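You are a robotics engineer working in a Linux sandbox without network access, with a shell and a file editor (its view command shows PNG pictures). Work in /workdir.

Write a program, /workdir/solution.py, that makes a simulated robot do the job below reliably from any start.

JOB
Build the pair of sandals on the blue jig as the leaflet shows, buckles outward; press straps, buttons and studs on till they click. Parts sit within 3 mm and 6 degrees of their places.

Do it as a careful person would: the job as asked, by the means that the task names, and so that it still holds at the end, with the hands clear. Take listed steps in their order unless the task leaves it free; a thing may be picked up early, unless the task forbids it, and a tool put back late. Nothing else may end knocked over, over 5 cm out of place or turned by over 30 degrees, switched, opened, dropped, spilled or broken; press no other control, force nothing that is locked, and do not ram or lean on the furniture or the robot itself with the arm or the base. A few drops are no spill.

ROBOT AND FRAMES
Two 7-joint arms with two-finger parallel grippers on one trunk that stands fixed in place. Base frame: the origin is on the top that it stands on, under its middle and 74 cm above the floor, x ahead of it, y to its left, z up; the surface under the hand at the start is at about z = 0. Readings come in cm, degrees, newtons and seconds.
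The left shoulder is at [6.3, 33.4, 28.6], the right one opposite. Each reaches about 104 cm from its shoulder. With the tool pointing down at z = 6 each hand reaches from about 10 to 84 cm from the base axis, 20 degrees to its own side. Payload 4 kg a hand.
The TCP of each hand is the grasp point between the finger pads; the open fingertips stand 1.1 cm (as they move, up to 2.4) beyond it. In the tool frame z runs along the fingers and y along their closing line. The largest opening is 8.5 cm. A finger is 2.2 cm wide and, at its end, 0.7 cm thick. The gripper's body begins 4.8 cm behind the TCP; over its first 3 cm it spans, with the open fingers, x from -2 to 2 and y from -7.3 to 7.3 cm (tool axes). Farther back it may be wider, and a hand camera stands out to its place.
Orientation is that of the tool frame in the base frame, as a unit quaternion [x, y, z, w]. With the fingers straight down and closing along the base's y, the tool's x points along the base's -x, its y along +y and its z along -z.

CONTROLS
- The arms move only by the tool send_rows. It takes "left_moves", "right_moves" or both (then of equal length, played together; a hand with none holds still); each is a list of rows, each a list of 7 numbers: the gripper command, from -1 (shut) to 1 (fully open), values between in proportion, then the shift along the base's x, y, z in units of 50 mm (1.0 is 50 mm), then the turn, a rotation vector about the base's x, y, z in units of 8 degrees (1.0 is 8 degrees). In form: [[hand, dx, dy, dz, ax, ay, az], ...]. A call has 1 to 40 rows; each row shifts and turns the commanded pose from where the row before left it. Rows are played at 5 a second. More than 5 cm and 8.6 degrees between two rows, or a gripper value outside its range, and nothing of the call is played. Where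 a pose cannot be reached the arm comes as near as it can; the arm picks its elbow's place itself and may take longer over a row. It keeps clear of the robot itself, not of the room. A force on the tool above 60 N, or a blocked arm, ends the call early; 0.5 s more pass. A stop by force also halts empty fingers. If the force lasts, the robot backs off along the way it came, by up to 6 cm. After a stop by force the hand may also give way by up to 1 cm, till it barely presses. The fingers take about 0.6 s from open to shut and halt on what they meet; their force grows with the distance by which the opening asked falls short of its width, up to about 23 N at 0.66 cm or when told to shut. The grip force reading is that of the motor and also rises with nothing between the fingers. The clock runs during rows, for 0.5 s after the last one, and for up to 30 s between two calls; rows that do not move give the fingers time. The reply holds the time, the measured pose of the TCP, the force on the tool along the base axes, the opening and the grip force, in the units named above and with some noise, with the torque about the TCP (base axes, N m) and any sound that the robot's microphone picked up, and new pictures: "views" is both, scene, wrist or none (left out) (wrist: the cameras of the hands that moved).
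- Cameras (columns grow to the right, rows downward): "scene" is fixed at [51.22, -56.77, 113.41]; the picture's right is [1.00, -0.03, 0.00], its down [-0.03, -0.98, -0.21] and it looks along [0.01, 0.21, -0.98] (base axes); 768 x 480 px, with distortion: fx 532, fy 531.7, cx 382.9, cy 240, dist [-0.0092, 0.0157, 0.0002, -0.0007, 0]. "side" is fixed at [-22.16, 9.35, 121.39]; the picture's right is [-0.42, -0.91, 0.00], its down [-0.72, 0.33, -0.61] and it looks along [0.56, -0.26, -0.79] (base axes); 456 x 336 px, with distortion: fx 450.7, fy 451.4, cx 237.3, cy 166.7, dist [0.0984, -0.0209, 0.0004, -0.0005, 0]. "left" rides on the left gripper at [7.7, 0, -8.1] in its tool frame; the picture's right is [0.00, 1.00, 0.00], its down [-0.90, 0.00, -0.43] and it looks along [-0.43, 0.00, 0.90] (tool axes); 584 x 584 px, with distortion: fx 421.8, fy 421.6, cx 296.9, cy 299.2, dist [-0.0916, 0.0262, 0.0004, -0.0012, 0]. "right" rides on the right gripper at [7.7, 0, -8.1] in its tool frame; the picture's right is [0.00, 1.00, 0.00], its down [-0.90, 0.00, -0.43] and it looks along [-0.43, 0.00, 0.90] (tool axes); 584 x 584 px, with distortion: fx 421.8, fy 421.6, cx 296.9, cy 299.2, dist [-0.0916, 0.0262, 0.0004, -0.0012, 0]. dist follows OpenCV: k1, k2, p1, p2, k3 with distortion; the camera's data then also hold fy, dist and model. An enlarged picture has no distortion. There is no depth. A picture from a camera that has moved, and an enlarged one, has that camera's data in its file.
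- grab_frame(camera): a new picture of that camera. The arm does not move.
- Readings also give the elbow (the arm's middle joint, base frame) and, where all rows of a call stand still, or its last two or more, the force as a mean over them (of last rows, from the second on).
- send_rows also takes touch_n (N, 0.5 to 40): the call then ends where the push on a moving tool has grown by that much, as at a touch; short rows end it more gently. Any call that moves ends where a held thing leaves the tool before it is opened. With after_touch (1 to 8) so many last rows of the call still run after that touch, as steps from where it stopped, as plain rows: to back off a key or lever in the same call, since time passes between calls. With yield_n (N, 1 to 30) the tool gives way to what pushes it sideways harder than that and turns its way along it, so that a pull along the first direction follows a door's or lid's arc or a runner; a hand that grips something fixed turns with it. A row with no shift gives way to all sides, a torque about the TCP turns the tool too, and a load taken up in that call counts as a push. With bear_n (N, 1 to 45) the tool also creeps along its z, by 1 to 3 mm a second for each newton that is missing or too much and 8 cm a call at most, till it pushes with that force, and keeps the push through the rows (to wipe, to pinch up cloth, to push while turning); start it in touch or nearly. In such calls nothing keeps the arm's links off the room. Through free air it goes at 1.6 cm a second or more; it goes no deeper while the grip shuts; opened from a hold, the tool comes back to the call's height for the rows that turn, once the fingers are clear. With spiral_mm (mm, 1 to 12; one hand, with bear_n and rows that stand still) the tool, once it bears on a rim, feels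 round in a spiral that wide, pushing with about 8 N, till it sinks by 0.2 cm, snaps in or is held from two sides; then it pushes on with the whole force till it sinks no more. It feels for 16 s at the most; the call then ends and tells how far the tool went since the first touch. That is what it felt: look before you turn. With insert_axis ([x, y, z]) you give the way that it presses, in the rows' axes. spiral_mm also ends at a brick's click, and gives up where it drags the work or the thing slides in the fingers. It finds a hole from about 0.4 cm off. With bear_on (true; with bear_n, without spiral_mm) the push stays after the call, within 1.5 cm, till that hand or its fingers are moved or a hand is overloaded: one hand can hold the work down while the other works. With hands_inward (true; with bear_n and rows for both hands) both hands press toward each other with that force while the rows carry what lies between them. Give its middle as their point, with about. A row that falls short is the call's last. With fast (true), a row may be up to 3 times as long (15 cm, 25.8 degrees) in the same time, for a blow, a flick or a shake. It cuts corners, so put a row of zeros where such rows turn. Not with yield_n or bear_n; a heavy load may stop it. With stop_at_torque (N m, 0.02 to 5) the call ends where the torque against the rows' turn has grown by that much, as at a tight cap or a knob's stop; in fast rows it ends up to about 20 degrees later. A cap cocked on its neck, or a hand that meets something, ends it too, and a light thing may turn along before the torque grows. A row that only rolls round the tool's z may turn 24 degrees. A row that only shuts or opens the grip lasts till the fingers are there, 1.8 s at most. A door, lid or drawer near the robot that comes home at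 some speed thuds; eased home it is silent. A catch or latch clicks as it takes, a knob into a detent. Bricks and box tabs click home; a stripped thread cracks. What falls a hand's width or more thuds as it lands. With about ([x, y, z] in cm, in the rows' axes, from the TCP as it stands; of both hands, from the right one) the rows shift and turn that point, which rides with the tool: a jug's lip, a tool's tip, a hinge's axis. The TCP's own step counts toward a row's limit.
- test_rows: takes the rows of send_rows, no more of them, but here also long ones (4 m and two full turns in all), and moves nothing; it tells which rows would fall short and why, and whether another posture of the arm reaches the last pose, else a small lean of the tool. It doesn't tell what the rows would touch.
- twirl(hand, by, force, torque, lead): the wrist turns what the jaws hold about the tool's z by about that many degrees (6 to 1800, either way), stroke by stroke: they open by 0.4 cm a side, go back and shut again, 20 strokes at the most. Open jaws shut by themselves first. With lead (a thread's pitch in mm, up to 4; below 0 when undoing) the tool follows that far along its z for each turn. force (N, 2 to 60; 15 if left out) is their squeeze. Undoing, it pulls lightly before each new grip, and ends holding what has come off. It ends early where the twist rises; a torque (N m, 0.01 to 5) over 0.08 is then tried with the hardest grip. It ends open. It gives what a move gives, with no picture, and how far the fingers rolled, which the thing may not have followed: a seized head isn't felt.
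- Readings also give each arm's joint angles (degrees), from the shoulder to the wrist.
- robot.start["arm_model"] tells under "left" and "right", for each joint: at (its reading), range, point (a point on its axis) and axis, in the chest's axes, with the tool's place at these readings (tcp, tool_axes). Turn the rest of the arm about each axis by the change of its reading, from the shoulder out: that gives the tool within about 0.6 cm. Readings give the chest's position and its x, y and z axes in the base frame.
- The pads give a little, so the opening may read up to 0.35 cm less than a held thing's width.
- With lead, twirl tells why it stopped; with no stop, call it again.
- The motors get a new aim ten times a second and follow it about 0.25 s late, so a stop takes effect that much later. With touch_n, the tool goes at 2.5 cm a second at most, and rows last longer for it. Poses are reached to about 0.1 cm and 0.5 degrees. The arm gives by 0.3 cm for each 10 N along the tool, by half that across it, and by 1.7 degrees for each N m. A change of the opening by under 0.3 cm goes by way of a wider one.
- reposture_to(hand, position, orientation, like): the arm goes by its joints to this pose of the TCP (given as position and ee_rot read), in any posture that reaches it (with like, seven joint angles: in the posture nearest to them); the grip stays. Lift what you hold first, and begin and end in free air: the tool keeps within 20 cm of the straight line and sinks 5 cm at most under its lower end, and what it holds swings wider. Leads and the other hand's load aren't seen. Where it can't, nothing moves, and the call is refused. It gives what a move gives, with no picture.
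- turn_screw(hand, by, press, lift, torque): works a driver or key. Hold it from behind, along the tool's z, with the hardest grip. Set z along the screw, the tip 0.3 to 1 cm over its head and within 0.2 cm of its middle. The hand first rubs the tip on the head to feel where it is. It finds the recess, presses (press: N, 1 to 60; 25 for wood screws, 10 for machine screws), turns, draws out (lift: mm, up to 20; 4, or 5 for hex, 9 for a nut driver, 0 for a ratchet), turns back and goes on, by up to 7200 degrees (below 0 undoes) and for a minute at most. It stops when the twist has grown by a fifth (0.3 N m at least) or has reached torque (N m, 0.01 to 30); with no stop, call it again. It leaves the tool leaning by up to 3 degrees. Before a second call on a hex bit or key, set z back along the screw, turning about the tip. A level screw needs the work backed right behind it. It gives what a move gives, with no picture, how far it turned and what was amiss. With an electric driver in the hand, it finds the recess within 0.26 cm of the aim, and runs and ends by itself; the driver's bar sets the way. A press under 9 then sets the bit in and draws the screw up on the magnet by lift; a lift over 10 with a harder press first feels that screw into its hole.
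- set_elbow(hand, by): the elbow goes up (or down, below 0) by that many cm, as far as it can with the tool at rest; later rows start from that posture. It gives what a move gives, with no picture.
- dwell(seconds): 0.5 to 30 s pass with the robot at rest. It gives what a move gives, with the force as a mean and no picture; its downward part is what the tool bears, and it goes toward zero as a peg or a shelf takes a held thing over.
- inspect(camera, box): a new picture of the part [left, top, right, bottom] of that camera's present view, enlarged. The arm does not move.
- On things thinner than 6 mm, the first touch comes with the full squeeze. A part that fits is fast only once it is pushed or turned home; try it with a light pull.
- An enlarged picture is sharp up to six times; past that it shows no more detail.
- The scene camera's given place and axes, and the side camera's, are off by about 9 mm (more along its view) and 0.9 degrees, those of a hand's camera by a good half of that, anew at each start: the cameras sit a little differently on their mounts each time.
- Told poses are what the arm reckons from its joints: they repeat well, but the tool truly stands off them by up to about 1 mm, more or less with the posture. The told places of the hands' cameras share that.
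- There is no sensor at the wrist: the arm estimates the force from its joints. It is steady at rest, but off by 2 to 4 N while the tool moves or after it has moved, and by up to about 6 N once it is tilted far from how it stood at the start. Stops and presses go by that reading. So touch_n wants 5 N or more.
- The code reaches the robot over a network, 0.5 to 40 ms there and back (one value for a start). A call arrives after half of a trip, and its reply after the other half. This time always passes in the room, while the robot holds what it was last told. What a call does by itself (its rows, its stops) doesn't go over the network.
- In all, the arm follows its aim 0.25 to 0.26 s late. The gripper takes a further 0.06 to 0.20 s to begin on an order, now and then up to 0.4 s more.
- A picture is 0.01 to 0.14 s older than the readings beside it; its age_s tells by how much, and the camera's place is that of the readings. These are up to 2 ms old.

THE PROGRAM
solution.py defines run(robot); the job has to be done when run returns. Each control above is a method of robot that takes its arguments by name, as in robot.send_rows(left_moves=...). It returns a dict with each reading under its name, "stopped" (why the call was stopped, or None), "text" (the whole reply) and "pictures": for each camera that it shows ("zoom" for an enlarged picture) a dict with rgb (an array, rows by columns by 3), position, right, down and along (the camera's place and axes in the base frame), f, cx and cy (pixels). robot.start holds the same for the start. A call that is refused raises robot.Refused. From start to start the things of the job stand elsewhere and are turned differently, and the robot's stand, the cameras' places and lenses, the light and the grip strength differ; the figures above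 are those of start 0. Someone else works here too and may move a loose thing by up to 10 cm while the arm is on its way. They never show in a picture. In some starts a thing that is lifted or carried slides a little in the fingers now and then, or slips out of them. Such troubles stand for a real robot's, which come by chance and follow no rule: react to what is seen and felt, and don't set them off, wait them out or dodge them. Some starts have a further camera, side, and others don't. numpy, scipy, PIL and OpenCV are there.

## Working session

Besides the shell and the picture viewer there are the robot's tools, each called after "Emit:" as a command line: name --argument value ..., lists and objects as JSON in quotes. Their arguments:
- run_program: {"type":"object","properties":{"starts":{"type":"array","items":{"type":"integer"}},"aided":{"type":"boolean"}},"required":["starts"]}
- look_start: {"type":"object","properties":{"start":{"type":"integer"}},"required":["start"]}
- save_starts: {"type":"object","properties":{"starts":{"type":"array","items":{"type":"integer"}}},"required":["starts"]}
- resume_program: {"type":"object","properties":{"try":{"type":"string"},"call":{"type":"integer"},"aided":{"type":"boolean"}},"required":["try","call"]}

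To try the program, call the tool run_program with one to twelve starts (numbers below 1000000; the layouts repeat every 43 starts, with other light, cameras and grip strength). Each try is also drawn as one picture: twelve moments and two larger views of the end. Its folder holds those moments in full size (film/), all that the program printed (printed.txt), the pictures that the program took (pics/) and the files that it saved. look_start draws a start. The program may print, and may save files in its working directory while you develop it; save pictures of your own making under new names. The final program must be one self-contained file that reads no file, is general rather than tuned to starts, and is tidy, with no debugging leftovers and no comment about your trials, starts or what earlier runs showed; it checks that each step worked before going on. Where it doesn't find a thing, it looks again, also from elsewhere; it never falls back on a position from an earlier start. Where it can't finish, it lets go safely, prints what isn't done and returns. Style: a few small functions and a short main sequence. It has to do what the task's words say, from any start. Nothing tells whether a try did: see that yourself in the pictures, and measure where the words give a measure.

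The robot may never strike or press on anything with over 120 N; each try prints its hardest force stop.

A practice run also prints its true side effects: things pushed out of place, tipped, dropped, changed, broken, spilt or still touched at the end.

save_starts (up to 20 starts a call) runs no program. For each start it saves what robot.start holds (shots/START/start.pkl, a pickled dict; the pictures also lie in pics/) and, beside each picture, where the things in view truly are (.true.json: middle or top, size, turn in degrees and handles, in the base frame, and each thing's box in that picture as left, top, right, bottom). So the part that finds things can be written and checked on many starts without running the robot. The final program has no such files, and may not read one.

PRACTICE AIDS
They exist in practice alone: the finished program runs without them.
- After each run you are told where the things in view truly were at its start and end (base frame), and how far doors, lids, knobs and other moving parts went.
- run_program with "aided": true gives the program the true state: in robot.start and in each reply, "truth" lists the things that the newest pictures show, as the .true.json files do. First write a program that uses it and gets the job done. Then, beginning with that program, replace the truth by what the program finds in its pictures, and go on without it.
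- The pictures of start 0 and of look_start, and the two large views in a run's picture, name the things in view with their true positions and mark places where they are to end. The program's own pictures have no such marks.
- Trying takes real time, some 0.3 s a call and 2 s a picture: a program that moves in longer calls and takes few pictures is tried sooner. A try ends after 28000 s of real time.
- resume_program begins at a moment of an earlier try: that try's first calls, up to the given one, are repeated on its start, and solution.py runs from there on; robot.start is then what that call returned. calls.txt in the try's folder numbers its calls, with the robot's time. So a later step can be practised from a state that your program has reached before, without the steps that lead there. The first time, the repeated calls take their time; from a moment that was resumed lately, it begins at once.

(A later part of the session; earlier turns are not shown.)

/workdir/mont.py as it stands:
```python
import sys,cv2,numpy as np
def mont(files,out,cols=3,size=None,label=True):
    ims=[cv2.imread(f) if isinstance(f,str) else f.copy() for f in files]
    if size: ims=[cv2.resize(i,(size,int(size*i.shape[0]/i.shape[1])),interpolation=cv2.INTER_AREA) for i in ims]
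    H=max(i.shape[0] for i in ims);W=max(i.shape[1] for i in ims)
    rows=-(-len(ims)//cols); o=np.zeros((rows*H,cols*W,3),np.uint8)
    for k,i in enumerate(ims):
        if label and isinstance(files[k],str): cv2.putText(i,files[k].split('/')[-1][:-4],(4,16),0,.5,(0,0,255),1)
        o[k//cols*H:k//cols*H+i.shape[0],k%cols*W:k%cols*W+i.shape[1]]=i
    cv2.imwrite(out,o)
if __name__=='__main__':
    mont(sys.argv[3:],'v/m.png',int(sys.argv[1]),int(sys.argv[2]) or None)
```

```bash
cd /workdir && cat src/d_bench.py src/e_know.py src/f_plan.py
```

```text
# ---------------------------------------------------------------- the workbench

POLE = [Thing(Shape('camera pole', 'black', [block(low, high)]), np.eye(4)) for low, high in (
    ((-4.3, -4.3, 0), (4.3, 4.3, 5)), ((-3, -3, 0), (3, 3, 10)),
    ((-11, -2.7, 9), (7.2, 2.7, 12)), ((-3, -2, 12), (2, 2, 100)))]
REST = np.array([0, 0, 0, 62, 0, 110, 0])
CARRY_HEIGHT = 10.5


def room_around(balls, things):
    """How far the balls (place, radius) stay from the boxes round the things."""
    if len(things) == 0 or len(balls) == 0:
        return np.inf
    inverse = inv(np.array([thing.pose for thing in things]))
    centres, sizes = np.array([[thing.shape.centre, thing.shape.size] for thing in things]).transpose(1, 0, 2)
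    local = balls[:, :3] @ inverse[:, :3, :3].transpose(0, 2, 1) + (inverse[:, :3, 3] - centres)[:, None]
    return (norm(np.maximum(abs(local) - sizes[:, None] / 2, 0), axis=2) - balls[:, 3]).min()


def balls_of(thing):
    corners = thing.shape.corners
    return np.insert(apply(thing.pose, corners[::len(corners) // 80 + 1]), 3, 0.3, axis=1)


def strain(joints):
    """A cost that grows near the joints' limits, with the elbow drawn back and with the wrist straight."""
    spare = np.minimum(joints - JOINT_LOW, JOINT_HIGH - joints)
    return 3 * (np.maximum(12 - spare, 0).sum() + max(-joints[1], 0) + max(15 - abs(joints[5]), 0))


def slant(pose):
    """How far a pose's z axis leans from straight down."""
    return np.degrees(np.arccos(np.clip(-pose[2, 2], -1, 1)))


class Bench:
    """Both arms and all that is known to stand around them."""

    def __init__(self, robot):
        self.robot = robot
        self.arms = [Arm(robot, 'left'), Arm(robot, 'right')]
        self.fixtures, self.rests, self.loose, self.mounted = list(POLE), [], [], []
        self.jig = None

    def things(self, *without):
        return [thing for thing in self.rests + self.loose + self.mounted if thing not in without]

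    def sight(self, view, thing, *extra):
        """What the view shows of one thing among the others."""
        return Sight(view, thing.shape.colour, POLE[:3] + self.things(thing) + list(extra))

    def other(self, arm):
        return self.arms[arm is self.arms[0]]

    def parked(self, arm):
        """The raised posture in which an arm waits, turned aside if the jig lies before it."""
        before_it = self.jig is not None and abs(self.jig.centre[1] - arm.shoulder[1]) < 18
        swing = np.sign(arm.shoulder[1]) * (50 if before_it else -12)
        return np.r_[swing, REST[1:6], np.clip(arm.joints[6], -150, 150)]

    def clearance(self, arm, joints, gap=WIDE_OPEN, load=None, ignore=()):
        """The least room that the arm, with a load in its tool frame, has to spare in a posture."""
        tool, links = arm.skeleton(joints)
        hand = hand_points(round(gap, 1))
        hand = np.c_[apply(tool, hand[:, :3]), hand[:, 3]]
        if load:
            hand = np.vstack([hand, balls_of(Thing(load.shape, tool @ load.pose))])
        balls = np.vstack([hand, links[12:]])
        near = [t for t in self.things(*ignore) if norm(t.centre - origin(tool)) < 18 + norm(t.shape.size) / 2]
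        idle = self.other(arm).skeleton(self.parked(self.other(arm)))[1]
        return min(room_around(balls, self.fixtures), room_around(balls[balls[:, 2] < 12] + [0, 0, 0.3, 0], near),
                   (cdist(balls[:, :3], idle[:, :3]) - idle[:, 3] - balls[:, 3:]).min(),
                   cdist(hand[:, :3], links[:12, :3]).min() - 5.5, balls[balls[:, 3] > 0.5, 2].min() - 0.8)

    def route(self, arm, goal):
        """Postures that lead to the goal, with the arm drawn up as far as things in the way demand."""
        routes = []
        for share in (0, 0.2, 0.5, 1):
            drawn = [q + share * (REST - q) * [0, 1, 1, 1, 1, 1, 0] for q in (arm.joints, goal)]
            for stops in ([[goal]] if share == 0 else [[np.mean(drawn, axis=0), goal], [*drawn, goal]]):
                way = np.vstack([np.linspace(a, b, 10) for a, b in zip([arm.joints] + stops, stops)])
                rooms = [self.clearance(arm, joints, arm.gap, arm.load) for joints in way]
                if min(rooms) > 0.9 * min(1.5, rooms[0], rooms[-1]) - 0.1:
                    return stops
                routes.append((min(rooms), stops))
        room, stops = max(routes, key=lambda entry: entry[0])
        if room < 0:
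            raise Setback(f'the {arm.name} arm has no free way')
        return stops

    def travel(self, arm, joints):
        """Take the arm through free air to a posture, with the other arm out of the way."""
        self.park(self.other(arm))
        for stop in self.route(arm, joints):
            arm.swing(stop)

    def park(self, arm):
        if abs(arm.joints - self.parked(arm)).max() > 20:
            for stop in self.route(arm, self.parked(arm)):
                arm.swing(stop)

    def effort(self, arm, joints):
        """The cost of going to a posture from where the arms are."""
        idle = self.other(arm)
        return abs(joints - arm.joints).max() + abs(idle.joints - self.parked(idle)).max() + strain(joints)

    def look(self, point, width, distance, dislike, arms=None):
        """Go and look at a point. dislike rates an aim: a pose at the camera with z toward the point."""
        options = []
        for lean, bearing, roll in product((5, 20, 35, 50), range(0, 360, 30), range(0, 360, 30)):
            aim = frame(point, lean * heading(bearing)) @ frame(distance * Z, 180 * heading(roll / 2))
            for arm in arms or self.arms:
                joints = arm.posture(aim @ frame(turn=17 * Y) @ frame(-origin(arm.mount)))
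                if joints is not None:
                    options.append((dislike(aim) + self.effort(arm, joints), arm, joints, origin(aim)))
        columns = np.vstack([arm.skeleton(REST)[1][:12, :3] for arm in self.arms])
        for _, arm, joints, eye in sorted(options, key=lambda option: option[0])[:300]:
            ray = np.linspace(point, eye, 20)[2:]
            in_view = room_around(np.insert(ray, 3, 1.5, axis=1), self.fixtures) > 0 and cdist(ray, columns).min() > 6.5
            if in_view and self.clearance(arm, joints) > 2.5:
                with suppress(Setback):
                    self.travel(arm, joints)
                    return arm.picture(point, width)
        raise Setback('there is no place to look from')


# ---------------------------------------------------------------- getting to know the place

def jig_sightings(robot):
    """Places of large blue patches in the first pictures, the likeliest first."""
    patches = []
    for picture in robot.start['pictures'].values():
        view = View(picture)
        patches += [(area, view.on_level(middle, 1)) for _, middle, area in Sight(view, 'blue').blobs()]
    return [place for area, place in sorted(patches, key=lambda patch: -patch[0])
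            if area > 30 and place[0] > 12 and norm(place) < 90]


def find_jig(bench):
    for place in jig_sightings(bench.robot)[:3] + [40 * heading(a) for a in (0, -45, 45)]:
        view = bench.look(place, 70, 48, lambda aim: 4 * slant(aim))
        for jig in recognise(Sight(view, 'blue'), [JIG]):
            if jig.support > 0.2:
                return jig
    raise Setback('the jig is nowhere to be seen')


def jig_views(bench, arm):
    """Views of the jig from near and far, each with the hand turned another way."""
    views = []

    def dislike(aim):
        return 4 * abs(slant(aim) - 20) + 300 * max([0] + [aim[:3, 1] @ view.tool[:3, 1] for view in views])

    for distance in 32, 32, 19, 19, 32, 19:
        views.append(bench.look(bench.jig.centre, 30, distance, dislike, [arm]))
    return views


def calibrate(arm, jig, views):
    """Find how the hand's camera truly sits, and the jig's exact pose."""
    marks = []
    for view in views:
        sight = Sight(view, 'blue')
        seen = fit(fit(jig, [sight], (2, 2, 1, 0, 0, 3), 2.0), [sight], (1, 1, 1, 2, 2, 2), 0.4)
        points, planes, found = sight.edges(seen, 0.1)
        if seen.support > 0.25:
            marks.append((view.tool, apply(inv(seen.pose), points[found]), planes[found] @ view.pose[:3, :3]))
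    if len(marks) < 3:
        raise Setback(f'the {arm.name} camera cannot make out the jig')

    def poses(x):
        return CAMERA_MOUNT @ frame(x[:3], x[3:6]), jig.pose @ frame((*x[6:8], 0), x[8] * Z)

    def misses(x):
        mount, pose = poses(x)
        off = [(apply(inv(tool @ mount) @ pose, points) * planes).sum(1) for tool, points, planes in marks]
        return np.r_[np.concatenate(off), 0.02 * x]

    arm.mount, jig.pose = poses(least_squares(misses, np.zeros(9)).x)


def survey_views(bench):
    """Views of the table all round the jig, taken from high above it."""
    views = []
    for x, y in (-36, -17), (-36, 17), (0, 22), (30, 17), (30, -17), (0, -22):
        point, eye = apply(bench.jig.pose, [[x, y, 0], [x / 2, y / 2 - 4, 48]])
        views.append(bench.look(point, 60, 50, lambda aim: 10 * norm(origin(aim) - eye)))
    return views


def best_place(views, shape, poses):
    """Of these poses, the one at which the shape's rim best parts its colour from the table's."""
    poses, score = np.array(poses), 0
    for view, side in product(views, (-1, 1)):
        points = (shape.rims[:, :3] + 0.6 * side * shape.rims[:, 3:6]) @ poses[:, :3, :3].transpose(0, 2, 1)
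        shares = sample(view.channel(shape.colour), view.project(points + poses[:, None, :3, 3]))
        if side < 0:
            inside = shares
        else:
            score += np.nansum(np.clip(inside - shares, -0.15, 0.15), axis=1)
    return Thing(shape, poses[score.argmax()])


def find_room(views, jig):
    """The wall behind the jig, the one to its right, and the leaflet that leans between them."""
    back, side = (best_place(views, WALL, [jig.pose @ frame(turn=(bearing + skew) * Z) @ frame(far * Y)
                                           for skew in range(-6, 7) for far in np.arange(30, 60, 0.7)])
                  for bearing in (0, -90))
    places = product(np.arange(-16, 20, 0.8), np.arange(-30, -12, 0.8), (-3, 0, 3))
    leaflet = best_place(views, LEAFLET, [back.pose @ frame((x, y, 0), skew * Z) @ frame(turn=50 * X) for x, y, skew in places])
    return [back, side, leaflet]


def plausible(bench, thing):
    """Whether a part could lie there: near the jig, before the walls and not in the leaflet's place."""
    x, y, _ = apply(inv(bench.jig.pose), thing.centre)
    behind = [apply(inv(fixture.pose), thing.centre) for fixture in bench.fixtures if fixture.shape is WALL]
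    return (abs(x) < 62 and abs(y) < 46 and all(place[1] < 0 for place in behind)
            and room_around(np.r_[thing.centre, 0.3][None], bench.fixtures) > 0)


def take_stock(bench, view, colours):
    """Add the parts that a view shows to the loose ones; of two in one place, the better fit stays."""
    for colour in colours:
        sight = Sight(view, colour, POLE[:3] + bench.mounted)
        for thing in recognise(sight, [shape for shape in PARTS if shape.colour == colour]):
            rivals = [other for other in bench.loose if other.shape.colour == colour
                      and norm((other.centre - thing.centre)[:2]) < min(3.5, 1 + thing.shape.size[0] / 2)]
            if thing.support > max([0.3] + [rival.support for rival in rivals]) and plausible(bench, thing):
                bench.loose = [other for other in bench.loose if other not in rivals] + [thing]


def get_to_know(bench):
    """Find the jig, the room and the loose parts, and calibrate both hands' cameras."""
    bench.jig = find_jig(bench)
    bench.mounted.append(bench.jig)
    views = survey_views(bench)
    bench.fixtures += find_room(views, bench.jig)
    for arm in sorted(bench.arms, key=lambda arm: arm is not views[-1].arm):
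        calibrate(arm, bench.jig, jig_views(bench, arm))
    for view in views:
        take_stock(bench, view, sorted({shape.colour for shape in PARTS}))


def face_buckle(bench, thing, view):
    """Turn an arched strap round if its buckle is on the other leg, which takes a view of one leg from outside."""
    across = thing.pose[:3, 0]

    def sideways(camera):
        return unit(origin(camera) - thing.centre) @ across

    if abs(sideways(view.pose)) < 0.3:
        view = bench.look(thing.centre, 12, 28, lambda aim: 1500 * max(0.5 - abs(sideways(aim)), 0))
        thing.pose = fit(thing, [bench.sight(view, thing)], ON_TABLE, 0.6).pose
    side = np.sign(sideways(view.pose))
    spot = thing.shape.buckle * [side, side, 1] + block((0, -0.25, -0.15), (0, 0.25, 0.15))
    bare = np.nanmedian(sample(view.channel('pink'), view.project(apply(thing.pose, spot)))) > 0.4
    if bare == (side > 0):
        thing.pose = thing.pose @ frame(turn=180 * Z)


def examine(bench, guess):
    """Look closely at what was seen from afar, and return what is there now."""
    arched = guess.shape in ARCHES

    def dislike(aim):
        return 5 * abs(slant(aim) - 30) + 600 * arched * max(0.42 - abs(aim[:3, 2] @ guess.pose[:3, 0]), 0)

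    try:
        view = bench.look(guess.centre, norm(guess.shape.size) + 5, 28, dislike)
    finally:
        bench.loose.remove(guess)
    shapes = [shape for shape in PARTS if shape.colour == guess.shape.colour]
    found = [thing for thing in recognise(bench.sight(view, guess), shapes) if thing.support > 0.6 and plausible(bench, thing)]
    if not found:
        return None
    thing = min(found, key=lambda thing: norm(thing.centre - guess.centre))
    thing.examined = True
    bench.loose.append(thing)
    if thing.shape in ARCHES:
        face_buckle(bench, thing, view)
    return thing


def search_round(bench, place, colour):
    take_stock(bench, bench.look(place, 44, 42, lambda aim: 3 * slant(aim)), [colour])


def locate(bench, shapes):
    """A loose part of one of these shapes, freshly measured."""
    colours = {shape.colour for shape in shapes}
    surveys = 0
    for _ in range(12):
        guesses = [t for t in bench.loose if t.shape in shapes or t.shape.colour in colours and not t.examined]
        if not guesses:
            if surveys:
                break
            surveys += 1
            for view in survey_views(bench):
                take_stock(bench, view, colours)
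            continue
        guess = max(guesses, key=lambda t: (t.shape in shapes, t.support))
        thing = examine(bench, guess)
        if thing is None:
            search_round(bench, guess.centre, guess.shape.colour)
        elif thing.shape in shapes:
            return thing
    raise Setback('the part is nowhere to be seen')


# ---------------------------------------------------------------- planning a carry

@dataclass(eq=False)
class Seat:
    """The place where a part belongs."""
    shape: Shape
    base: 'Seat'            # the seat of what it is mounted on; None on the table
    offset: np.ndarray      # its pose on that
    entry: float = 0.0      # how far above the seat it first meets what guides it
    floor: float = 0.0      # how high the surface around it stands above its underside
    clicks: bool = False
    thing: Thing = None     # the part, once it is there

    @property
    def pose(self):
        return self.base.thing.pose @ self.offset if self.base else self.offset


@dataclass
class Reach:
    """One end of a carry: the tool's pose at the part, and the one above it where free air begins."""
    arm: Arm
    grip: Grip
    hold: np.ndarray        # the tool in the part's frame
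    low: np.ndarray
    high: np.ndarray
    joints: np.ndarray
    cost: float


def holds(grip):
    """The tool poses, in the part's frame, for a grip: either way round, and tilted about the closing line."""
    for flip, tilt in product((-90, 90), (0, 10, -10, 20, -20, 30, -30, 42, -42)):
        hold = frame(grip.point, (grip.angle + flip) * Z) @ frame(turn=(180 + tilt) * Y)
        to_corner = (0.85 - grip.span) * np.clip(tilt / 20, -1, 1)
        yield hold @ frame((to_corner, 0, grip.span * abs(hold[2, 0]) - fingertip(grip.width)))


def lowest_tip(tool, gap):
    return apply(tool, np.vstack(finger_blocks(gap)))[:, 2].min()


def underside(thing):
    return apply(thing.pose, thing.shape.corners)[:, 2].min()


def reach_for(bench, arm, part, grip, hold, lift, ignore):
    """How the arm gets to a part in this hold and away with it, straight up at first; None if it cannot."""
    low, load = part.pose @ hold, Thing(part.shape, inv(hold))
    joints = arm.posture(low)
    if joints is None or slant(low) > 50:
        return None
    room = bench.clearance(arm, joints, min(grip.width + 1.2, WIDE_OPEN), ignore=ignore)
    start = raised(low, lift)
    back = low[:3, 2] / low[2, 2] * max(CARRY_HEIGHT - underside(part) - lift, 1.5)
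    for drift in (0, 6 * unit(part.centre * [1, 1, 0]), -back * [1, 1, 0]) if room > -0.1 else ():
        way = [arm.posture(frame(share * (back + drift)) @ start) for share in (0.25, 0.6, 1)]
        if all(posture is not None for posture in way):
            rooms = [room] + [bench.clearance(arm, posture, grip.width, load, ignore) for posture in way]
            rooms.append(bench.clearance(arm, way[-1], ignore=ignore) - 0.3)
            if min(rooms) > -0.1:
                cost = 5 * slant(low) + strain(joints) + strain(way[-1]) + 150 * max(1.2 - min(rooms), 0) ** 2
                return Reach(arm, grip, hold, low, frame(back + drift) @ start, way[-1], cost)
    return None


def pick_ups(bench, part, ignore, mounting):
    """All the ways to pick a part up as it lies."""
    on_rest = len(part.shape.levels) > 1 and abs(underside(part) - part.shape.levels[0]) < 0.3
    floor = underside(part) - 0.7 * on_rest
    for grip in part.shape.grips:
        for hold in holds(grip) if grip.mounts or not mounting else ():
            lack = max(floor + 0.15 - lowest_tip(part.pose @ hold, grip.width), 0)
            hold = inv(part.pose) @ raised(part.pose @ hold, lack)
            for arm in bench.arms if lack < 0.2 else ():
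                if reach := reach_for(bench, arm, part, grip, hold, 1.0, ignore):
                    yield reach


def set_downs(bench, pick, seat, ignore):
    """All the ways to put a part that is held like this into a seat."""
    if seat.base:
        level = seat.pose[2, 3] + seat.floor + 0.7
        ignore = ignore + [seat.base.thing] + [t for t in bench.mounted if t.pose[2, 3] + t.shape.size[2] < level]
    for spin in np.arange(0, 360, seat.shape.period):
        part = Thing(seat.shape, seat.pose @ frame(turn=spin * Z))
        short = max(underside(part) + seat.floor - lowest_tip(part.pose @ pick.hold, pick.grip.width), 0)
        if short < (0.1 if seat.clicks else 0.35 if seat.base else 0.7):
            if reach := reach_for(bench, pick.arm, part, pick.grip, pick.hold, seat.entry + 1, ignore):
                yield replace(reach, cost=reach.cost + 200 * short + abs(reach.joints - pick.joints).max() / 5)


def best_carry(bench, picks, seat, ignore):
    """The cheapest pair of pick-up and set-down, as cost, pick-up and set-down."""
    best = np.inf, None, None
    for pick in sorted(picks, key=lambda reach: reach.cost):
        if pick.cost + 5 * slant(seat.pose @ pick.hold) + 15 < best[0]:
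            for put in set_downs(bench, pick, seat, ignore):
                best = min(best, (pick.cost + put.cost, pick, put), key=lambda carry: carry[0])
    return best


def free_spots(bench, part):
    """Places on the table near the jig with room for the part, the roomiest first."""
    grid = apply(bench.jig.pose, list(product(range(-36, 37, 3), range(-33, 25, 3), [0])))
    around = bench.things(part) + bench.fixtures
    rooms = np.array([room_around(np.r_[spot + Z, norm(part.shape.size[:2]) / 2][None], around) for spot in grid])
    away = cdist(grid[:, :2], [arm.shoulder[:2] for arm in bench.arms])
    merit = np.where(rooms > 1.2, np.minimum(rooms, 5) - np.maximum(abs(away - 46) - 16, 0).min(1), -np.inf)
    for _ in range(12):
        if np.isfinite(merit.max()):
            spot = grid[merit.argmax()]
            merit[norm(grid - spot, axis=1) < 10] = -np.inf
            yield spot


def plan_carry(bench, part, seat):
    """Pick-up, set-down and seat of the next carry: home if that can be, or else to a handier spot."""
    ignore = [part] + [rest for rest in bench.rests if norm(rest.centre - part.centre) < 3]
    picks = [replace(pick, cost=pick.cost + bench.effort(pick.arm, pick.joints) / 6)
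             for pick in pick_ups(bench, part, ignore, False)]
    best = (*best_carry(bench, [pick for pick in picks if pick.grip.mounts], seat, ignore), seat)
    picks = sorted(picks, key=lambda reach: reach.cost)[:4]
    for spot, yaw in product(free_spots(bench, part), range(0, part.shape.period, 60)) if best[0] > 700 else ():
        stop = Seat(part.shape, None, frame(spot, turn_of(seat.pose)[2] * Z) @ frame(turn=yaw * Z))
        cost, pick, put = best_carry(bench, picks, stop, ignore)
        if cost + 350 < best[0]:
            onward = best_carry(bench, pick_ups(bench, Thing(part.shape, stop.pose), [part], True), seat, [part])[0]
            best = min(best, (cost + 350 + onward, pick, put, stop), key=lambda carry: carry[0])
            if onward < 200:
                break
    if best[1] is None:
        raise Setback(f'neither hand can bring the {part.shape.name} to its place')
    return best[1:]
```

```bash
cd /workdir && cat src/g_work.py src/z_dev.py build.sh lg.sh; cat rp.py
```

```text
# ---------------------------------------------------------------- handling the parts

DITHER = 0.12 * np.array([[0, 0], [0, 0], [-1, 0], [1, 0], [0, 1], [0, -1], [-2, 0], [2, 0]])


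def level_axes(tool):
    """Axes with z up and y along the closing line."""
    return frame(turn=np.degrees(np.arctan2(-tool[0, 1], tool[1, 1])) * Z)


def pick_up(bench, part, reach):
    """Look once more from above the part, grip it and lift it."""
    arm = reach.arm
    bench.travel(arm, reach.joints)
    seen = fit(part, [bench.sight(arm.picture(part.centre, norm(part.shape.size) + 2), part)], ON_TABLE, 0.6)
    if seen.support < 0.55:
        raise Setback(f'the {part.shape.name} is no longer where it was')
    part.pose = seen.pose
    low = part.pose @ reach.hold
    arm.opening = min(reach.grip.width + 1.2, WIDE_OPEN)
    if arm.slide(raised(low, 1), touch_n=10) and arm.slide(low, pace=0.4, touch_n=10):
        arm.open_to(0)
    if abs(arm.gap - reach.grip.width + 0.1) > 0.45:
        let_go(arm, reach)
        raise Setback(f'the fingers missed the {part.shape.name}')
    bench.loose.remove(part)
    arm.load = Thing(part.shape, frame(origin(inv(arm.tool) @ low) * [1, 0, 1]) @ inv(reach.hold))
    check_load(bench, arm, reach.grip, True)
    arm.slide(raised(low, 1), reach.high)


def let_go(arm, reach, lift=1.0):
    arm.open_to(reach.grip.width + 1.0)
    arm.load = None
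    arm.slide(raised(arm.tool, lift), reach.high)
    arm.open_to(WIDE_OPEN)


def check_load(bench, arm, grip, fresh=False):
    """Measure how the part sits in the fingers; returns the view."""
    if arm.gap < 0.6 * grip.width - 0.2:
        raise Setback(f'the {arm.load.shape.name} slipped out')
    view = arm.picture(apply(arm.tool, arm.load.centre) - 1.5 * Z, norm(arm.load.shape.size) + 6)
    held = Thing(arm.load.shape, view.tool @ arm.load.pose)
    sight, axes = bench.sight(view, held), level_axes(view.tool)
    seen = fit(held, [sight], (0.3, 0.1, 0, 0, 0, 1.5), 0.3, axes)
    if not fresh and (norm(seen.centre - held.centre) > 0.08 or seen.support < 0.8 * arm.load.support):
        pivot = frame(held.centre) @ axes
        starts = [pivot @ frame((x, 0, z), tilt * Y) @ inv(pivot) @ held.pose
                  for x, z, tilt in product((-0.4, 0.4), (0, -0.5), (-8, 0, 8))]
        seen = max((fit(Thing(held.shape, pose), [sight], (0.4, 0.05, 0.1, 0.5, 6, 1), 0.6, axes) for pose in starts),
                   key=lambda thing: thing.support)
        print('! SLIP', held.shape.name, (seen.centre - held.centre) @ axes[:3, :3],
              turn_of(seen.pose @ inv(held.pose)) @ axes[:3, :3], round(seen.support, 2))
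    if seen.support > 0.4:
        arm.load = replace(seen, pose=inv(view.tool) @ seen.pose)
    return view


def aim_at(bench, reach, seat, spin):
    """The tool pose that brings the held part into its seat, from one picture that shows both."""
    arm = reach.arm
    view = check_load(bench, arm, reach.grip)
    goal = seat.pose
    if seat.base:
        base, held = seat.base.thing, Thing(seat.shape, view.tool @ arm.load.pose)
        seen = fit(base, [bench.sight(view, base, held)], (0.3, 0.3, 0, 0, 0, 1), 0.45)
        if seen.support > 0.4:
            goal = seen.pose @ seat.offset
    return goal @ spin @ inv(arm.load.pose)


def insert(arm, seat, home):
    """Lower the held part into its seat, and press it home if it went in. True if it is seated."""
    for height in 0.45, 0.25, 0.15:
        arm.slide(raised(home, seat.entry + height), pace=0.3)
        print('  hover err', origin(arm.tool) - origin(home))
        if height < 0.4 and norm((arm.tool - home)[:2, 3]) < 0.04:
            break
    arm.slide(raised(arm.tool, home[2, 3] - arm.tool[2, 3] - 0.2), pace=0.15, touch_n=7)
    print('  seat err', origin(arm.tool) - origin(home))
    if seat.base and (arm.tool - home)[2, 3] > max(seat.entry - 0.35, 0.4):
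        return False
    if seat.clicks or seat.base and (arm.tool - home)[2, 3] > 0.1:
        arm.slide(raised(arm.tool, -1.3 if seat.clicks else -0.7), pace=0.15, touch_n=32 if seat.clicks else 14)
        print('  press err', origin(arm.tool) - origin(home))
    return 'snap' in arm.heard if seat.clicks else True


def put_down(bench, reach, seat):
    arm = reach.arm
    spin = inv(seat.pose) @ reach.low @ inv(reach.hold)
    bench.travel(arm, reach.joints)
    home = aim_at(bench, reach, seat, spin)
    arm.heard = ''
    for dither in DITHER:
        arm.slide(raised(home, seat.entry + 0.7), pace=1)
        home = aim_at(bench, reach, seat, spin)
        if insert(arm, seat, frame(level_axes(home)[:3, :2] @ dither) @ home):
            break
        print('! MISS', seat.shape.name)
    let_go(arm, replace(reach, high=raised(reach.high, max(0, 5 - reach.high[2, 3] + home[2, 3]))), seat.entry + 1)
    thing = Thing(seat.shape, seat.pose @ spin)
    view = arm.picture(thing.centre, norm(thing.shape.size) + 4)
    seen = fit(thing, [bench.sight(view, thing)], (0.3, 0.3, 0, 0, 0, 5), 0.5)
    fit(seen, [bench.sight(view, thing)], (0.3, 0.3, 0.2, 3, 3, 5), 0.3)
    if seat.base:
        seat.thing = seen
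        bench.mounted.append(seen)
    else:
        bench.loose.append(replace(seen, support=2))


def seats_of(jig, side):
    """The seats of the left (0) or right (1) sandal, in the leaflet's order."""
    def at(x, y, z):
        return frame((x if side else -x, y, z))

    sole = Seat(SOLES[side], Seat(JIG, None, jig.pose, thing=jig), at(6.15, 0.33, 1.0), 1.1)
    middle = Seat(MIDDLE_STRAPS[side], sole, at(0.042, -0.685, 0.6), 1.1, 1.1, True)
    toe = Seat(TOE_STRAPS[side], sole, at(0.008, 4.106, 0.6), 1.1, 1.1, True)
    return [sole,
            Seat(CUSHION, sole, at(*POCKET[:2], 1.1), 0.6, 0.6),
            Seat(FOOTBEDS[side], sole, at(0, 0, 1.7), 0.6),
            Seat(HEEL_STRAPS[side], sole, at(-0.022, -5.082, 0.6), 1.1, 1.1, True),
            middle, toe,
            Seat(LARGE_FLOWER, toe, at(0, 0, 4.53), 1.67),
            Seat(SMALL_FLOWER, toe, at(0, 0, 5.03), 1.17),
            Seat(BUTTONS[side], toe, at(0, 0, 5.56), 0.64, clicks=True),
            Seat(STUDS[side], middle, at(0, 0, 6.04), 0.66, clicks=True)]


def do_step(bench, seats):
    for _ in range(6):
        empty = [seat for seat in seats if seat.thing is None and seat.base.thing]
        if not empty:
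            return
        try:
            part = locate(bench, [seat.shape for seat in empty])
            seat = min((s for s in empty if s.shape is part.shape), key=lambda s: norm(origin(s.pose) - part.centre))
            pick, put, seat = plan_carry(bench, part, seat)
            print('PLAN', part.shape.name, ps(part.pose), round(part.support, 2), pick.arm.name, 'tilt', round(slant(pick.low)), 'cost', round(pick.cost), round(put.cost), 'home' if seat.base else 'RELAY')
            pick_up(bench, part, pick)
            put_down(bench, put, seat)
        except Setback as setback:
            print('!', setback)
            for arm in bench.arms:
                if arm.load:
                    arm.load = None
                    arm.open_to(WIDE_OPEN)
                    arm.slide(raised(arm.tool, 5))
            if 'nowhere' in str(setback):
                return


def run(robot):
    bench = Bench(robot)
    get_to_know(bench)
    for thing in bench.loose:
        print(thing.shape.name, ps(thing.pose), round(thing.support, 2))
    for seats in zip(seats_of(bench.jig, 0), seats_of(bench.jig, 1)):
        do_step(bench, seats)
    for arm in bench.arms:
        bench.park(arm)
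# ---- dev
import pickle, time, traceback
np.set_printoptions(precision=2, suppress=True, linewidth=200)
LOG=[]; T0=time.time(); NPIC=[0]
def ps(T):
    return '%s %s'%(origin(T).round(2),Rotation.from_matrix(T[:3,:3]).as_euler('ZYX',degrees=True)[::-1].round(1))
class Rec:
    def __init__(s,robot):
        s.r=robot; s.start=robot.start; s.Refused=robot.Refused; s.t=0; s.n=0
    def __getattr__(s,name):
        def call(**kw):
            s.n+=1
            try: r=getattr(s.r,name)(**kw)
            except s.Refused as e:
                LOG.append((name,kw,str(e))); print('  REFUSED',name,str(e)[:150],np.round(kw.get('like',0))); raise
            q={k:v for k,v in r.items() if k!='pictures'}
            q['pictures']={c:dict(p,rgb=cv2.imencode('.jpg',p['rgb'],[1,97,cv2.IMWRITE_JPEG_SAMPLING_FACTOR,cv2.IMWRITE_JPEG_SAMPLING_FACTOR_444])[1]) for c,p in (r.get('pictures') or {}).items()}
            LOG.append((name,kw,q)); s.t=r.get('time',s.t)
            if name=='inspect': NPIC[0]+=1
            elif name in('send_rows','reposture_to'):
                h=kw.get('hand') or ('left' if 'left_moves' in kw else 'right')
                extra=[l for l in r['text'].split('\n') if l and not l.startswith(('left_','right_','time','chest','truth','left joints','right joints'))]
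                print('   #%d t%.0f %s %s p%s F%s gap %.2f'%(s.n,s.t,name[:4],h[0],np.array(r[h+'_position']),np.array(r[h+'_contact_force']).round(0),r[h+'_finger_gap']),np.round(r[h+'_joint angles']).astype(int) if name[0]=='r' else '',' '.join(extra)[:200])
            return r
        return call
VIEWS=[]; FITS=[]
def pk(t): return (t.shape.name,t.pose.copy(),float(t.support))
_vi=View.__init__
def _v(s,picture,arm=None):
    _vi(s,picture,arm); s.n=len(LOG)
    if arm: VIEWS.append(dict(n=s.n,arm=arm.name,gap=arm.gap,gains=s.gains))
View.__init__=_v
_si=Sight.__init__
def _s(s,view,colour,others=(),*a,**k): _si(s,view,colour,others,*a,**k); s.others=[pk(t) for t in others if t not in POLE]
Sight.__init__=_s
_fit=fit
def fit(thing,sights,slack,reach,axes=np.eye(4)):
    out=_fit(thing,sights,slack,reach,axes); who=__import__('sys')._getframe(1).f_code.co_name
    if who not in('<listcomp>','<genexpr>','recognise'):
        FITS.append(dict(who=who,a=pk(thing),b=pk(out),sights=[(s.view.n,s.others) for s in sights],slack=slack,reach=reach,axes=axes,n=sights[-1].view.n))
        print('  fit #%d %s %s %s %.2f'%(sights[-1].view.n,who,thing.shape.name,ps(inv(thing.pose)@out.pose),out.support))
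    return out
_recognise=recognise
def recognise(sight,*a,**k):
    who=__import__('sys')._getframe(1).f_code.co_name
    for t in _recognise(sight,*a,**k):
        FITS.append(dict(who='recognise',a=pk(t),b=pk(t),sights=[(sight.view.n,sight.others)],n=sight.view.n))
        if who!='take_stock': print('  rec #%d %s %s %.2f'%(sight.view.n,t.shape.name,ps(t.pose),t.support))
        yield t
_bi=Bench.__init__
def _b(s,robot):
    global BENCH; _bi(s,robot); BENCH=s
Bench.__init__=_b
_run=run
def run(robot):
    rec=Rec(robot); import sys; out=sys.stdout
    if type(robot).__name__!='Replay': sys.stdout=open('log.txt','w',buffering=1)
    try: _run(rec)
    except Exception: traceback.print_exc(file=__import__('sys').stdout)
    finally:
        if type(robot).__name__!='Replay':
            pickle.dump((robot.start,LOG),open('log.pkl','wb'))
        pickle.dump((VIEWS,FITS,{a.name:a.mount for a in BENCH.arms}),open('fits.pkl','wb'))
        if type(robot).__name__!='Replay':
            sys.stdout=out; print(''.join([l for l in open('log.txt') if l.startswith(('!','Not','Trace'))][-8:]),end='')
        print('END sim %.0f real %.0f cpu %.0f pics %d'%(rec.t,time.time()-T0,time.process_time(),NPIC[0]))
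cd /workdir; cat src/[a-y]_*.py > core.py; if [ "$1" = final ]; then cp core.py solution.py; else cat core.py src/z_dev.py > solution.py; fi; python3 -c "import solution"
# sh lg.sh run 'pattern' before after
grep -v " repo " runs/$1/log.txt | sed -E 's/stopped in row ([0-9]+) \((left|right) hand\): the force on the tool changed.*got/TOUCH/; s/ +/ /g; s/\[ /[/g; s/ \]/]/g; s/\[-?0\. -?0\. (-?[0-9.]+)\]/yaw\1/' | grep -B${3:-0} -A${4:-0} -m${5:-99} -E "$2" | cut -c1-130
import os,pickle,glob,cv2,numpy as np,io,contextlib
import solution as S
from solution import *
from mont import mont
class Stop(BaseException): pass
class Replay:
    replay=1
    class Refused(Exception): pass
    def __init__(s,name,upto=1e9):
        s.start,s.log=pickle.load(open(glob.glob(f'runs/{name}/log.pkl')[0],'rb')); s.i=0; s.upto=upto; s.png=sorted(glob.glob(f'runs/{name}/pics/*zoom.png'),key=lambda f:int(f.split('/')[-1].split('_')[0]))
    def __getattr__(s,name):
        def call(**kw):
            if s.i>=min(len(s.log),s.upto): raise Stop
            n,k,r=s.log[s.i]; s.i+=1
            if n!=name: print('DIVERGED at',s.i,n,name); raise Stop
            if isinstance(r,str): raise s.Refused(r)
            return dict(r,pictures={c:dict(p,rgb=cv2.imread(s.png.pop(0))[...,::-1].copy() if s.png else cv2.imdecode(p['rgb'],1)) for c,p in r['pictures'].items()})
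        return call
def replay(name,upto=1e9,quiet=True):
    S.NPIC[0]=0
    with contextlib.redirect_stdout(io.StringIO()) if quiet else contextlib.nullcontext():
        try: S.run(Replay(name,upto))
        except Stop: pass
def img(v): return np.clip(v.rgb[...,::-1]*255,0,255).astype(np.uint8).copy()
def draw(im,v,th,col=(0,255,0),label=None,others=()):
    for u in v.project(Sight(v,th.shape.colour,others).contour(th)[0]): cv2.circle(im,tuple(np.round(u).astype(int).tolist()),0 if v.scale(th.centre)<25 else 1,col,-1)
    if label: cv2.putText(im,label,tuple((v.project(th.centre)+[-20,-10]).astype(int).tolist()),0,.4,(0,255,255))
    return im
def truth(s):
    import reach; return reach.truth(s)

from types import SimpleNamespace as NS
NAME={s.name:s for s in PARTS+[JIG]+[v for v in vars(S).values() if isinstance(v,Shape)]}
def up(t): return Thing(NAME[t[0]],t[1],t[2])
class Run:
    def __init__(s,name):
        s.dir=glob.glob(f'runs/{name}')[0]; s.start,s.log=pickle.load(open(s.dir+'/log.pkl','rb')); V,s.fits,s.mounts=pickle.load(open(s.dir+'/fits.pkl','rb')); s.V={v['n']:v for v in V}
        s.off={h:np.array(s.start[h+'_position'])-origin(View(s.start['pictures'][h]).tool) for h in s.mounts}
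        if os.path.exists(s.dir+'/m2.pkl'): s.mounts=pickle.load(open(s.dir+'/m2.pkl','rb'))
    def view(s,n):
        v=s.V[n]; p=s.log[n-1][2]['pictures']['zoom']
        w=View(dict(p,rgb=cv2.imdecode(p['rgb'],1)),NS(name=v['arm'],gap=v['gap'],gains=v['gains'],mount=s.mounts[v['arm']],offset=s.off[v['arm']])); w.n=n; return w
    def sights(s,f): return [Sight(s.view(n),NAME[f['a'][0]].colour,[up(t) for t in o if t[0] in NAME]) for n,o in f['sights']]
    def show(s,n,prior=False,crop=1):
        v=s.view(n); im=img(v); k=0
        for f in s.fits:
            if f['n']!=n: continue
            si=s.sights(f)[-1]
            for th,col in ((f['a'],(0,0,255)),(f['b'],[(0,255,0),(255,0,0)][k%2]))[not prior:]:
                for u in v.project(si.contour(up(th))[0]): cv2.circle(im,tuple(np.round(u).astype(int).tolist()),1,col,-1)
            k+=1; cv2.putText(im,'%s %s %.2f'%(f['who'],f['b'][0],f['b'][2]),(60,20*k),0,.65,(0,255,255),2)
        cv2.putText(im,str(n),(2,20),0,.65,(0,255,255),2)
        return im
if __name__=='__main__':
    import sys
    r=Run(sys.argv[1]); ns=list(map(int,sys.argv[2:])); mont([r.show(n,True) for n in ns],'v/m.png',min(len(ns),4),400 if len(ns)>2 else 584)
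```

```bash
cd /workdir && ls runs | tail -20; ls runs/012_start0; ls runs/012_start0/film; cat sh2.py; cat t26.py; cat ed.py; cat mont.py; cat reach.py | head -30
```

```text
005_start20
006_start20
007_start0
008_start0
008_start23
009_start0
009_start28
009_start9
010_start0
010_start28
010_start9
011_start20
012_start0
012_start1
012_start3
012_start4
012_start6
012_start7
013_start4
014_start4
calls.txt
film
film.png
fits.pkl
log.pkl
log.txt
m2.pkl
pics
printed.txt
solution.py
00_0s.png
01_24s.png
02_72s.png
03_109s.png
04_146s.png
05_184s.png
06_256s.png
07_321s.png
08_406s.png
09_503s.png
10_692s.png
11_804s.png
from rp import *
import sys
ims=[];R={}
for a in sys.argv[1:]:
    if '_' in a: r=R.setdefault(a,None) or Run(a.replace('_','_start')); continue
    ims.append(r.show(int(a),True))
mont(ims,'v/m.png',min(len(ims),3),584)
from rp import *
from collections import defaultdict
import sys
SE={(s.shape.name,s.base.shape.name):s for k in (0,1) for s in seats_of(Thing(JIG,np.eye(4)),k)}
def lvl(T,z): return frame([*T[:2,3],z],np.degrees(np.arctan2(T[1,0],T[0,0]))*Z)
D=defaultdict(list)
for st in (0,1,3,4,6,7):
    r=Run('012_start%d'%st); prev=None
    def tool(n,h):
        q=r.log[n-1][2]; return frame(q[h+'_position'],Rotation.from_quat(q[h+'_ee_rot']).as_rotvec(degrees=True))
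    for f in r.fits:
        if f['who']=='check_load' and prev['who']=='pick_up':
            v=r.view(f['n']); t=up(f['b']); t.pose=lvl(t.pose,prev['b'][1][2,3]); t=S._fit(t,r.sights(f),(.3,.3,0,0,0,2),.3); load=Thing(t.shape,inv(v.tool)@t.pose); k=0
        if f['who']=='aim_at':
            k+=1
            if k>1:
                n=f['n']; v=r.view(n); h=v.arm.name; fh=[g for g in r.fits if g['n']==n][0]; ax=level_axes(v.tool); seat=SE[load.shape.name,f['b'][0]]
                m=n
                while r.log[m-1][1].get('touch_n')!=7: m+=1
                out=[]
                for zs,ts in ((0,0),(.1,0),(.1,1)):
                    big=load.shape.size.max()>4
                    held=Thing(load.shape,v.tool@load.pose); a=S._fit(held,r.sights(fh),(.3,.1,zs*big,ts*big,ts*big,1.5),.3,ax)
                    b=up(f['b']); b.pose=lvl(b.pose,{'jig':0,'ole':1}.get(b.shape.name[-3:],1.6)); b=S._fit(b,r.sights(f),(.3,.3,zs*big,0,0,1),.45)
                    P=tool(m,h)@inv(v.tool)@a.pose; G=b.pose@seat.offset
                    out.append(np.r_[(origin(P)-origin(G))@ax[:3,:3],(turn_of(inv(G)@P)[2]+15)%30-15])
                if norm(a.centre-held.centre)<.2 and min(a.support,b.support)>.55: D[load.shape.name.replace('left ','').replace('right ','').replace('yellow ','').replace('green ','')].append((st,n,np.array(out),seat.entry,a.support,b.support))
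        prev=f
pickle.dump(dict(D),open('ins.pkl','wb'))
for k,v in D.items():
    ok=np.array([e[2] for e in v if e[2][0,2]<.3]); print(k,len(ok),'sup',np.mean([e[4:] for e in v],0),'| '.join('%s±%s'%(ok[:,j].mean(0),ok[:,j].std(0)) for j in range(3 if k[-4:] in('trap','sole','tbed') else 1)))
    print('    miss',' '.join('%d:(%.2f %.2f z%.2f %.1f)'%(e[0],*e[2][2]) for e in v if e[2][0,2]>=.3))
def sub(f,*pairs):
    f='/workdir/src/'+f; s=open(f).read()
    for a,b in zip(pairs[::2],pairs[1::2]):
        assert s.count(a)==1,(s.count(a),a)
        s=s.replace(a,b)
    open(f,'w').write(s)
def between(f,a,b,new):
    f='/workdir/src/'+f; s=open(f).read(); i=s.index(a); j=s.index(b,i+1) if b else len(s)
    open(f,'w').write(s[:i]+new+s[j:])
import sys,cv2,numpy as np
def mont(files,out,cols=3,size=None,label=True):
    ims=[cv2.imread(f) if isinstance(f,str) else f.copy() for f in files]
    if size: ims=[cv2.resize(i,(size,int(size*i.shape[0]/i.shape[1])),interpolation=cv2.INTER_AREA) for i in ims]
    H=max(i.shape[0] for i in ims);W=max(i.shape[1] for i in ims)
    rows=-(-len(ims)//cols); o=np.zeros((rows*H,cols*W,3),np.uint8)
    for k,i in enumerate(ims):
        if label and isinstance(files[k],str): cv2.putText(i,files[k].split('/')[-1][:-4],(4,16),0,.5,(0,0,255),1)
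        o[k//cols*H:k//cols*H+i.shape[0],k%cols*W:k%cols*W+i.shape[1]]=i
    cv2.imwrite(out,o)
if __name__=='__main__':
    mont(sys.argv[3:],'v/m.png',int(sys.argv[1]),int(sys.argv[2]) or None)
import json,pickle,glob,numpy as np
from scipy.spatial.transform import Rotation as Rot
def truth(s):
    th={}
    for f in sorted(glob.glob(f'shots/{s}/pics/*.true.json'))[::-1]:
        for t in json.load(open(f))['things']: th.setdefault((t['name'],tuple(t['centre'])),t)
    return list(th.values())
def fk(m,q):
    R=np.eye(3);t=np.zeros(3);pts=[];axes=[]
    for a,p,ax,x in zip(m['at'],m['point'],m['axis'],q):
        p=R@np.array(p)+t; ax=R@np.array(ax); ax/=np.linalg.norm(ax);pts.append(p);axes.append(ax)
        r=Rot.from_rotvec(ax*np.radians(x-a)).as_matrix(); R=r@R; t=r@(t-p)+p
    return R@np.array(m['tcp'])+t,R@np.array(m['tool_axes']).T,np.array(pts),np.array(axes)
if __name__=='__main__':
  for s in range(30):
    out=[]
    for t in truth(s):
        c=np.array(t['centre'][:2]); dl=np.linalg.norm(c-[6,33]); dr=np.linalg.norm(c-[6,-33])
        if not(26<dl<70 or 26<dr<70): out.append('%s %d/%d'%(t['name'],dl,dr))
        if np.linalg.norm(c)<18: out.append('POLE %s %s'%(t['name'],c))
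        if min(dl,dr)<18: out.append('BASE %s %d/%d'%(t['name'],dl,dr))
    print(s,'; '.join(out))
  d=pickle.load(open('shots/0/start.pkl','rb'))
  np.set_printoptions(precision=2,suppress=True)
  for h in('left','right'):
    p,R,pts,ax=fk(d['arm_model'][h],[0]*7);print(p,R.tolist(),np.c_[pts,ax],sep='\n')
```

View /workdir/start0/pics/000_scene.png

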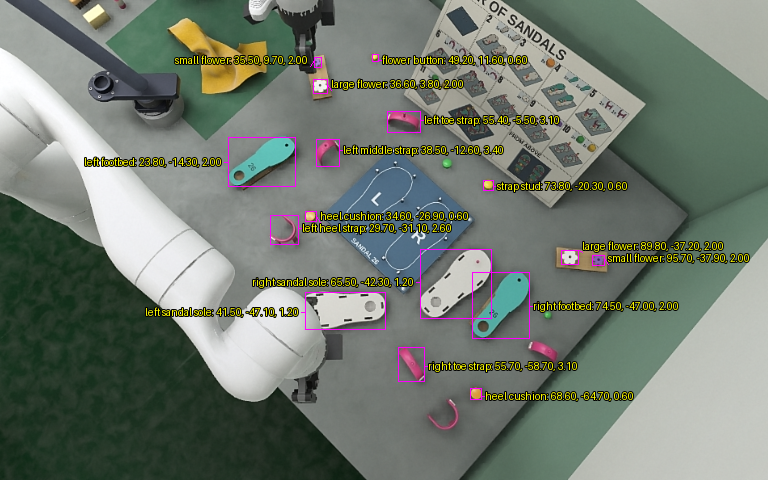

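```bash
cd /workdir && for s in 0 1 3 4 6 7; do echo "== $s"; grep -E "^(!|PLAN)" runs/012_start$s/log.txt | grep -v SLIP | sed -E 's/ +/ /g; s/\[ /[/g; s/\[-?0\. -?0\. (-?[0-9.]+) ?\]/yaw\1/' | awk '{ if ($2=="MISS") {m++} else { if (m) printf " [miss x%d]", m; m=0; if ($1=="PLAN") {printf "\n%s", substr($0,6,100)} else printf " %s", $0 } }' | grep -E "!|RELAY" ; done
```

```text
== 0
right middle strap [82.4 -56.75 0. ] yaw158.5 0.97 right tilt 20 cost 180 174 RELAY
right middle strap [21.78 -8.63 -0. ] yaw-44.3 0.98 right tilt 0 cost 34 11 home ! the right middle strap slipped out ! the part is nowhere to be seen
right toe strap [55.69 -58.7 0. ] yaw-49.3 0.91 right tilt 0 cost 20 6 home [miss x1] ! the part is nowhere to be seen
small flower [95.76 -37.99 1.7 ] yaw53. 0.97 right tilt 42 cost 279 382 RELAY
yellow stud [73.76 -20.29 0. ] yaw-2.3 1.0 right tilt 0 cost 10 14 home ! the fingers missed the yellow stud
== 1
heel cushion [67.49 -12.32 -0. ] yaw-2.1 0.98 right tilt 0 cost 6 12 home ! the fingers missed the heel cushion
large flower [89.17 -40.52 1.7 ] yaw53. 1.0 right tilt 20 cost 130 200 RELAY
small flower [33.99 11.87 0. ] yaw15.9 0.81 right tilt 0 cost 5 20 home ! the small flower is no longer where it was
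small flower [95.14 -41.22 1.7 ] yaw53.2 0.95 right tilt 42 cost 216 347 RELAY
small flower [30.34 -0.3 -0. ] yaw17. 0.96 right tilt 0 cost 10 20 home ! the fingers missed the small flower
small flower [30.35 -0.33 -0. ] yaw17.5 0.93 right tilt 0 cost 5 20 home ! the fingers missed the small flower
small flower [30.37 -0.32 -0. ] yaw18. 0.94 right tilt 0 cost 5 20 home ! the fingers missed the small flower
small flower [30.34 -0.3 -0. ] yaw17.5 0.94 right tilt 0 cost 5 20 home ! the fingers missed the small flower
== 3
right toe strap [50.2 -71.56 0. ] yaw56.7 0.97 right tilt 10 cost 130 220 RELAY
== 4
right heel strap [78.43 -31.05 0. ] yaw170.9 0.96 right tilt 10 cost 77 104 RELAY ! the right arm has no free way
left heel strap [20.12 11.47 0. ] yaw119.6 0.95 right tilt 0 cost 23 40 home ! the part is nowhere to be seen
== 6
right heel strap [16.21 -46.19 -0. ] yaw58.8 0.96 left tilt 20 cost 126 134 RELAY
right toe strap [37.68 -52.86 0. ] yaw-58.5 0.93 right tilt 20 cost 161 156 RELAY
right toe strap [24.27 23.86 0. ] yaw-93. 0.68 right tilt 0 cost 7 14 home ! the right toe strap is no longer where it was
right toe strap [24.58 23.79 0. ] yaw-91.1 0.74 right tilt 0 cost 18 14 home ! the right toe strap is no longer where it was
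right toe strap [24.24 23.84 0. ] yaw-93. 0.7 right tilt 0 cost 6 14 home ! the right toe strap is no longer where it was
right toe strap [24.27 23.89 0. ] yaw-93. 0.7 right tilt 0 cost 6 14 home ! the right toe strap is no longer where it was
== 7
left sole [19.47 -13.36 0. ] yaw-43. 0.83 left tilt 0 cost 8 4 home ! the left sole slipped out
left footbed [20.02 1.79 1.7 ] yaw-48.8 0.8 left tilt 0 cost 151 9 home ! the left footbed slipped out
left middle strap [10.56 3.57 0. ] yaw-126.7 0.94 right tilt 10 cost 100 64 RELAY
left toe strap [40.59 25.18 0. ] yaw105.3 0.97 right tilt 0 cost 28 31 home [miss x3] ! neither hand can bring the right toe strap to its place ! neither hand can bring the right toe strap to its place ! neither hand can bring the right toe strap to its place ! neither hand can bring the right toe strap to its place ! neither hand can bring the right toe strap to its place
```

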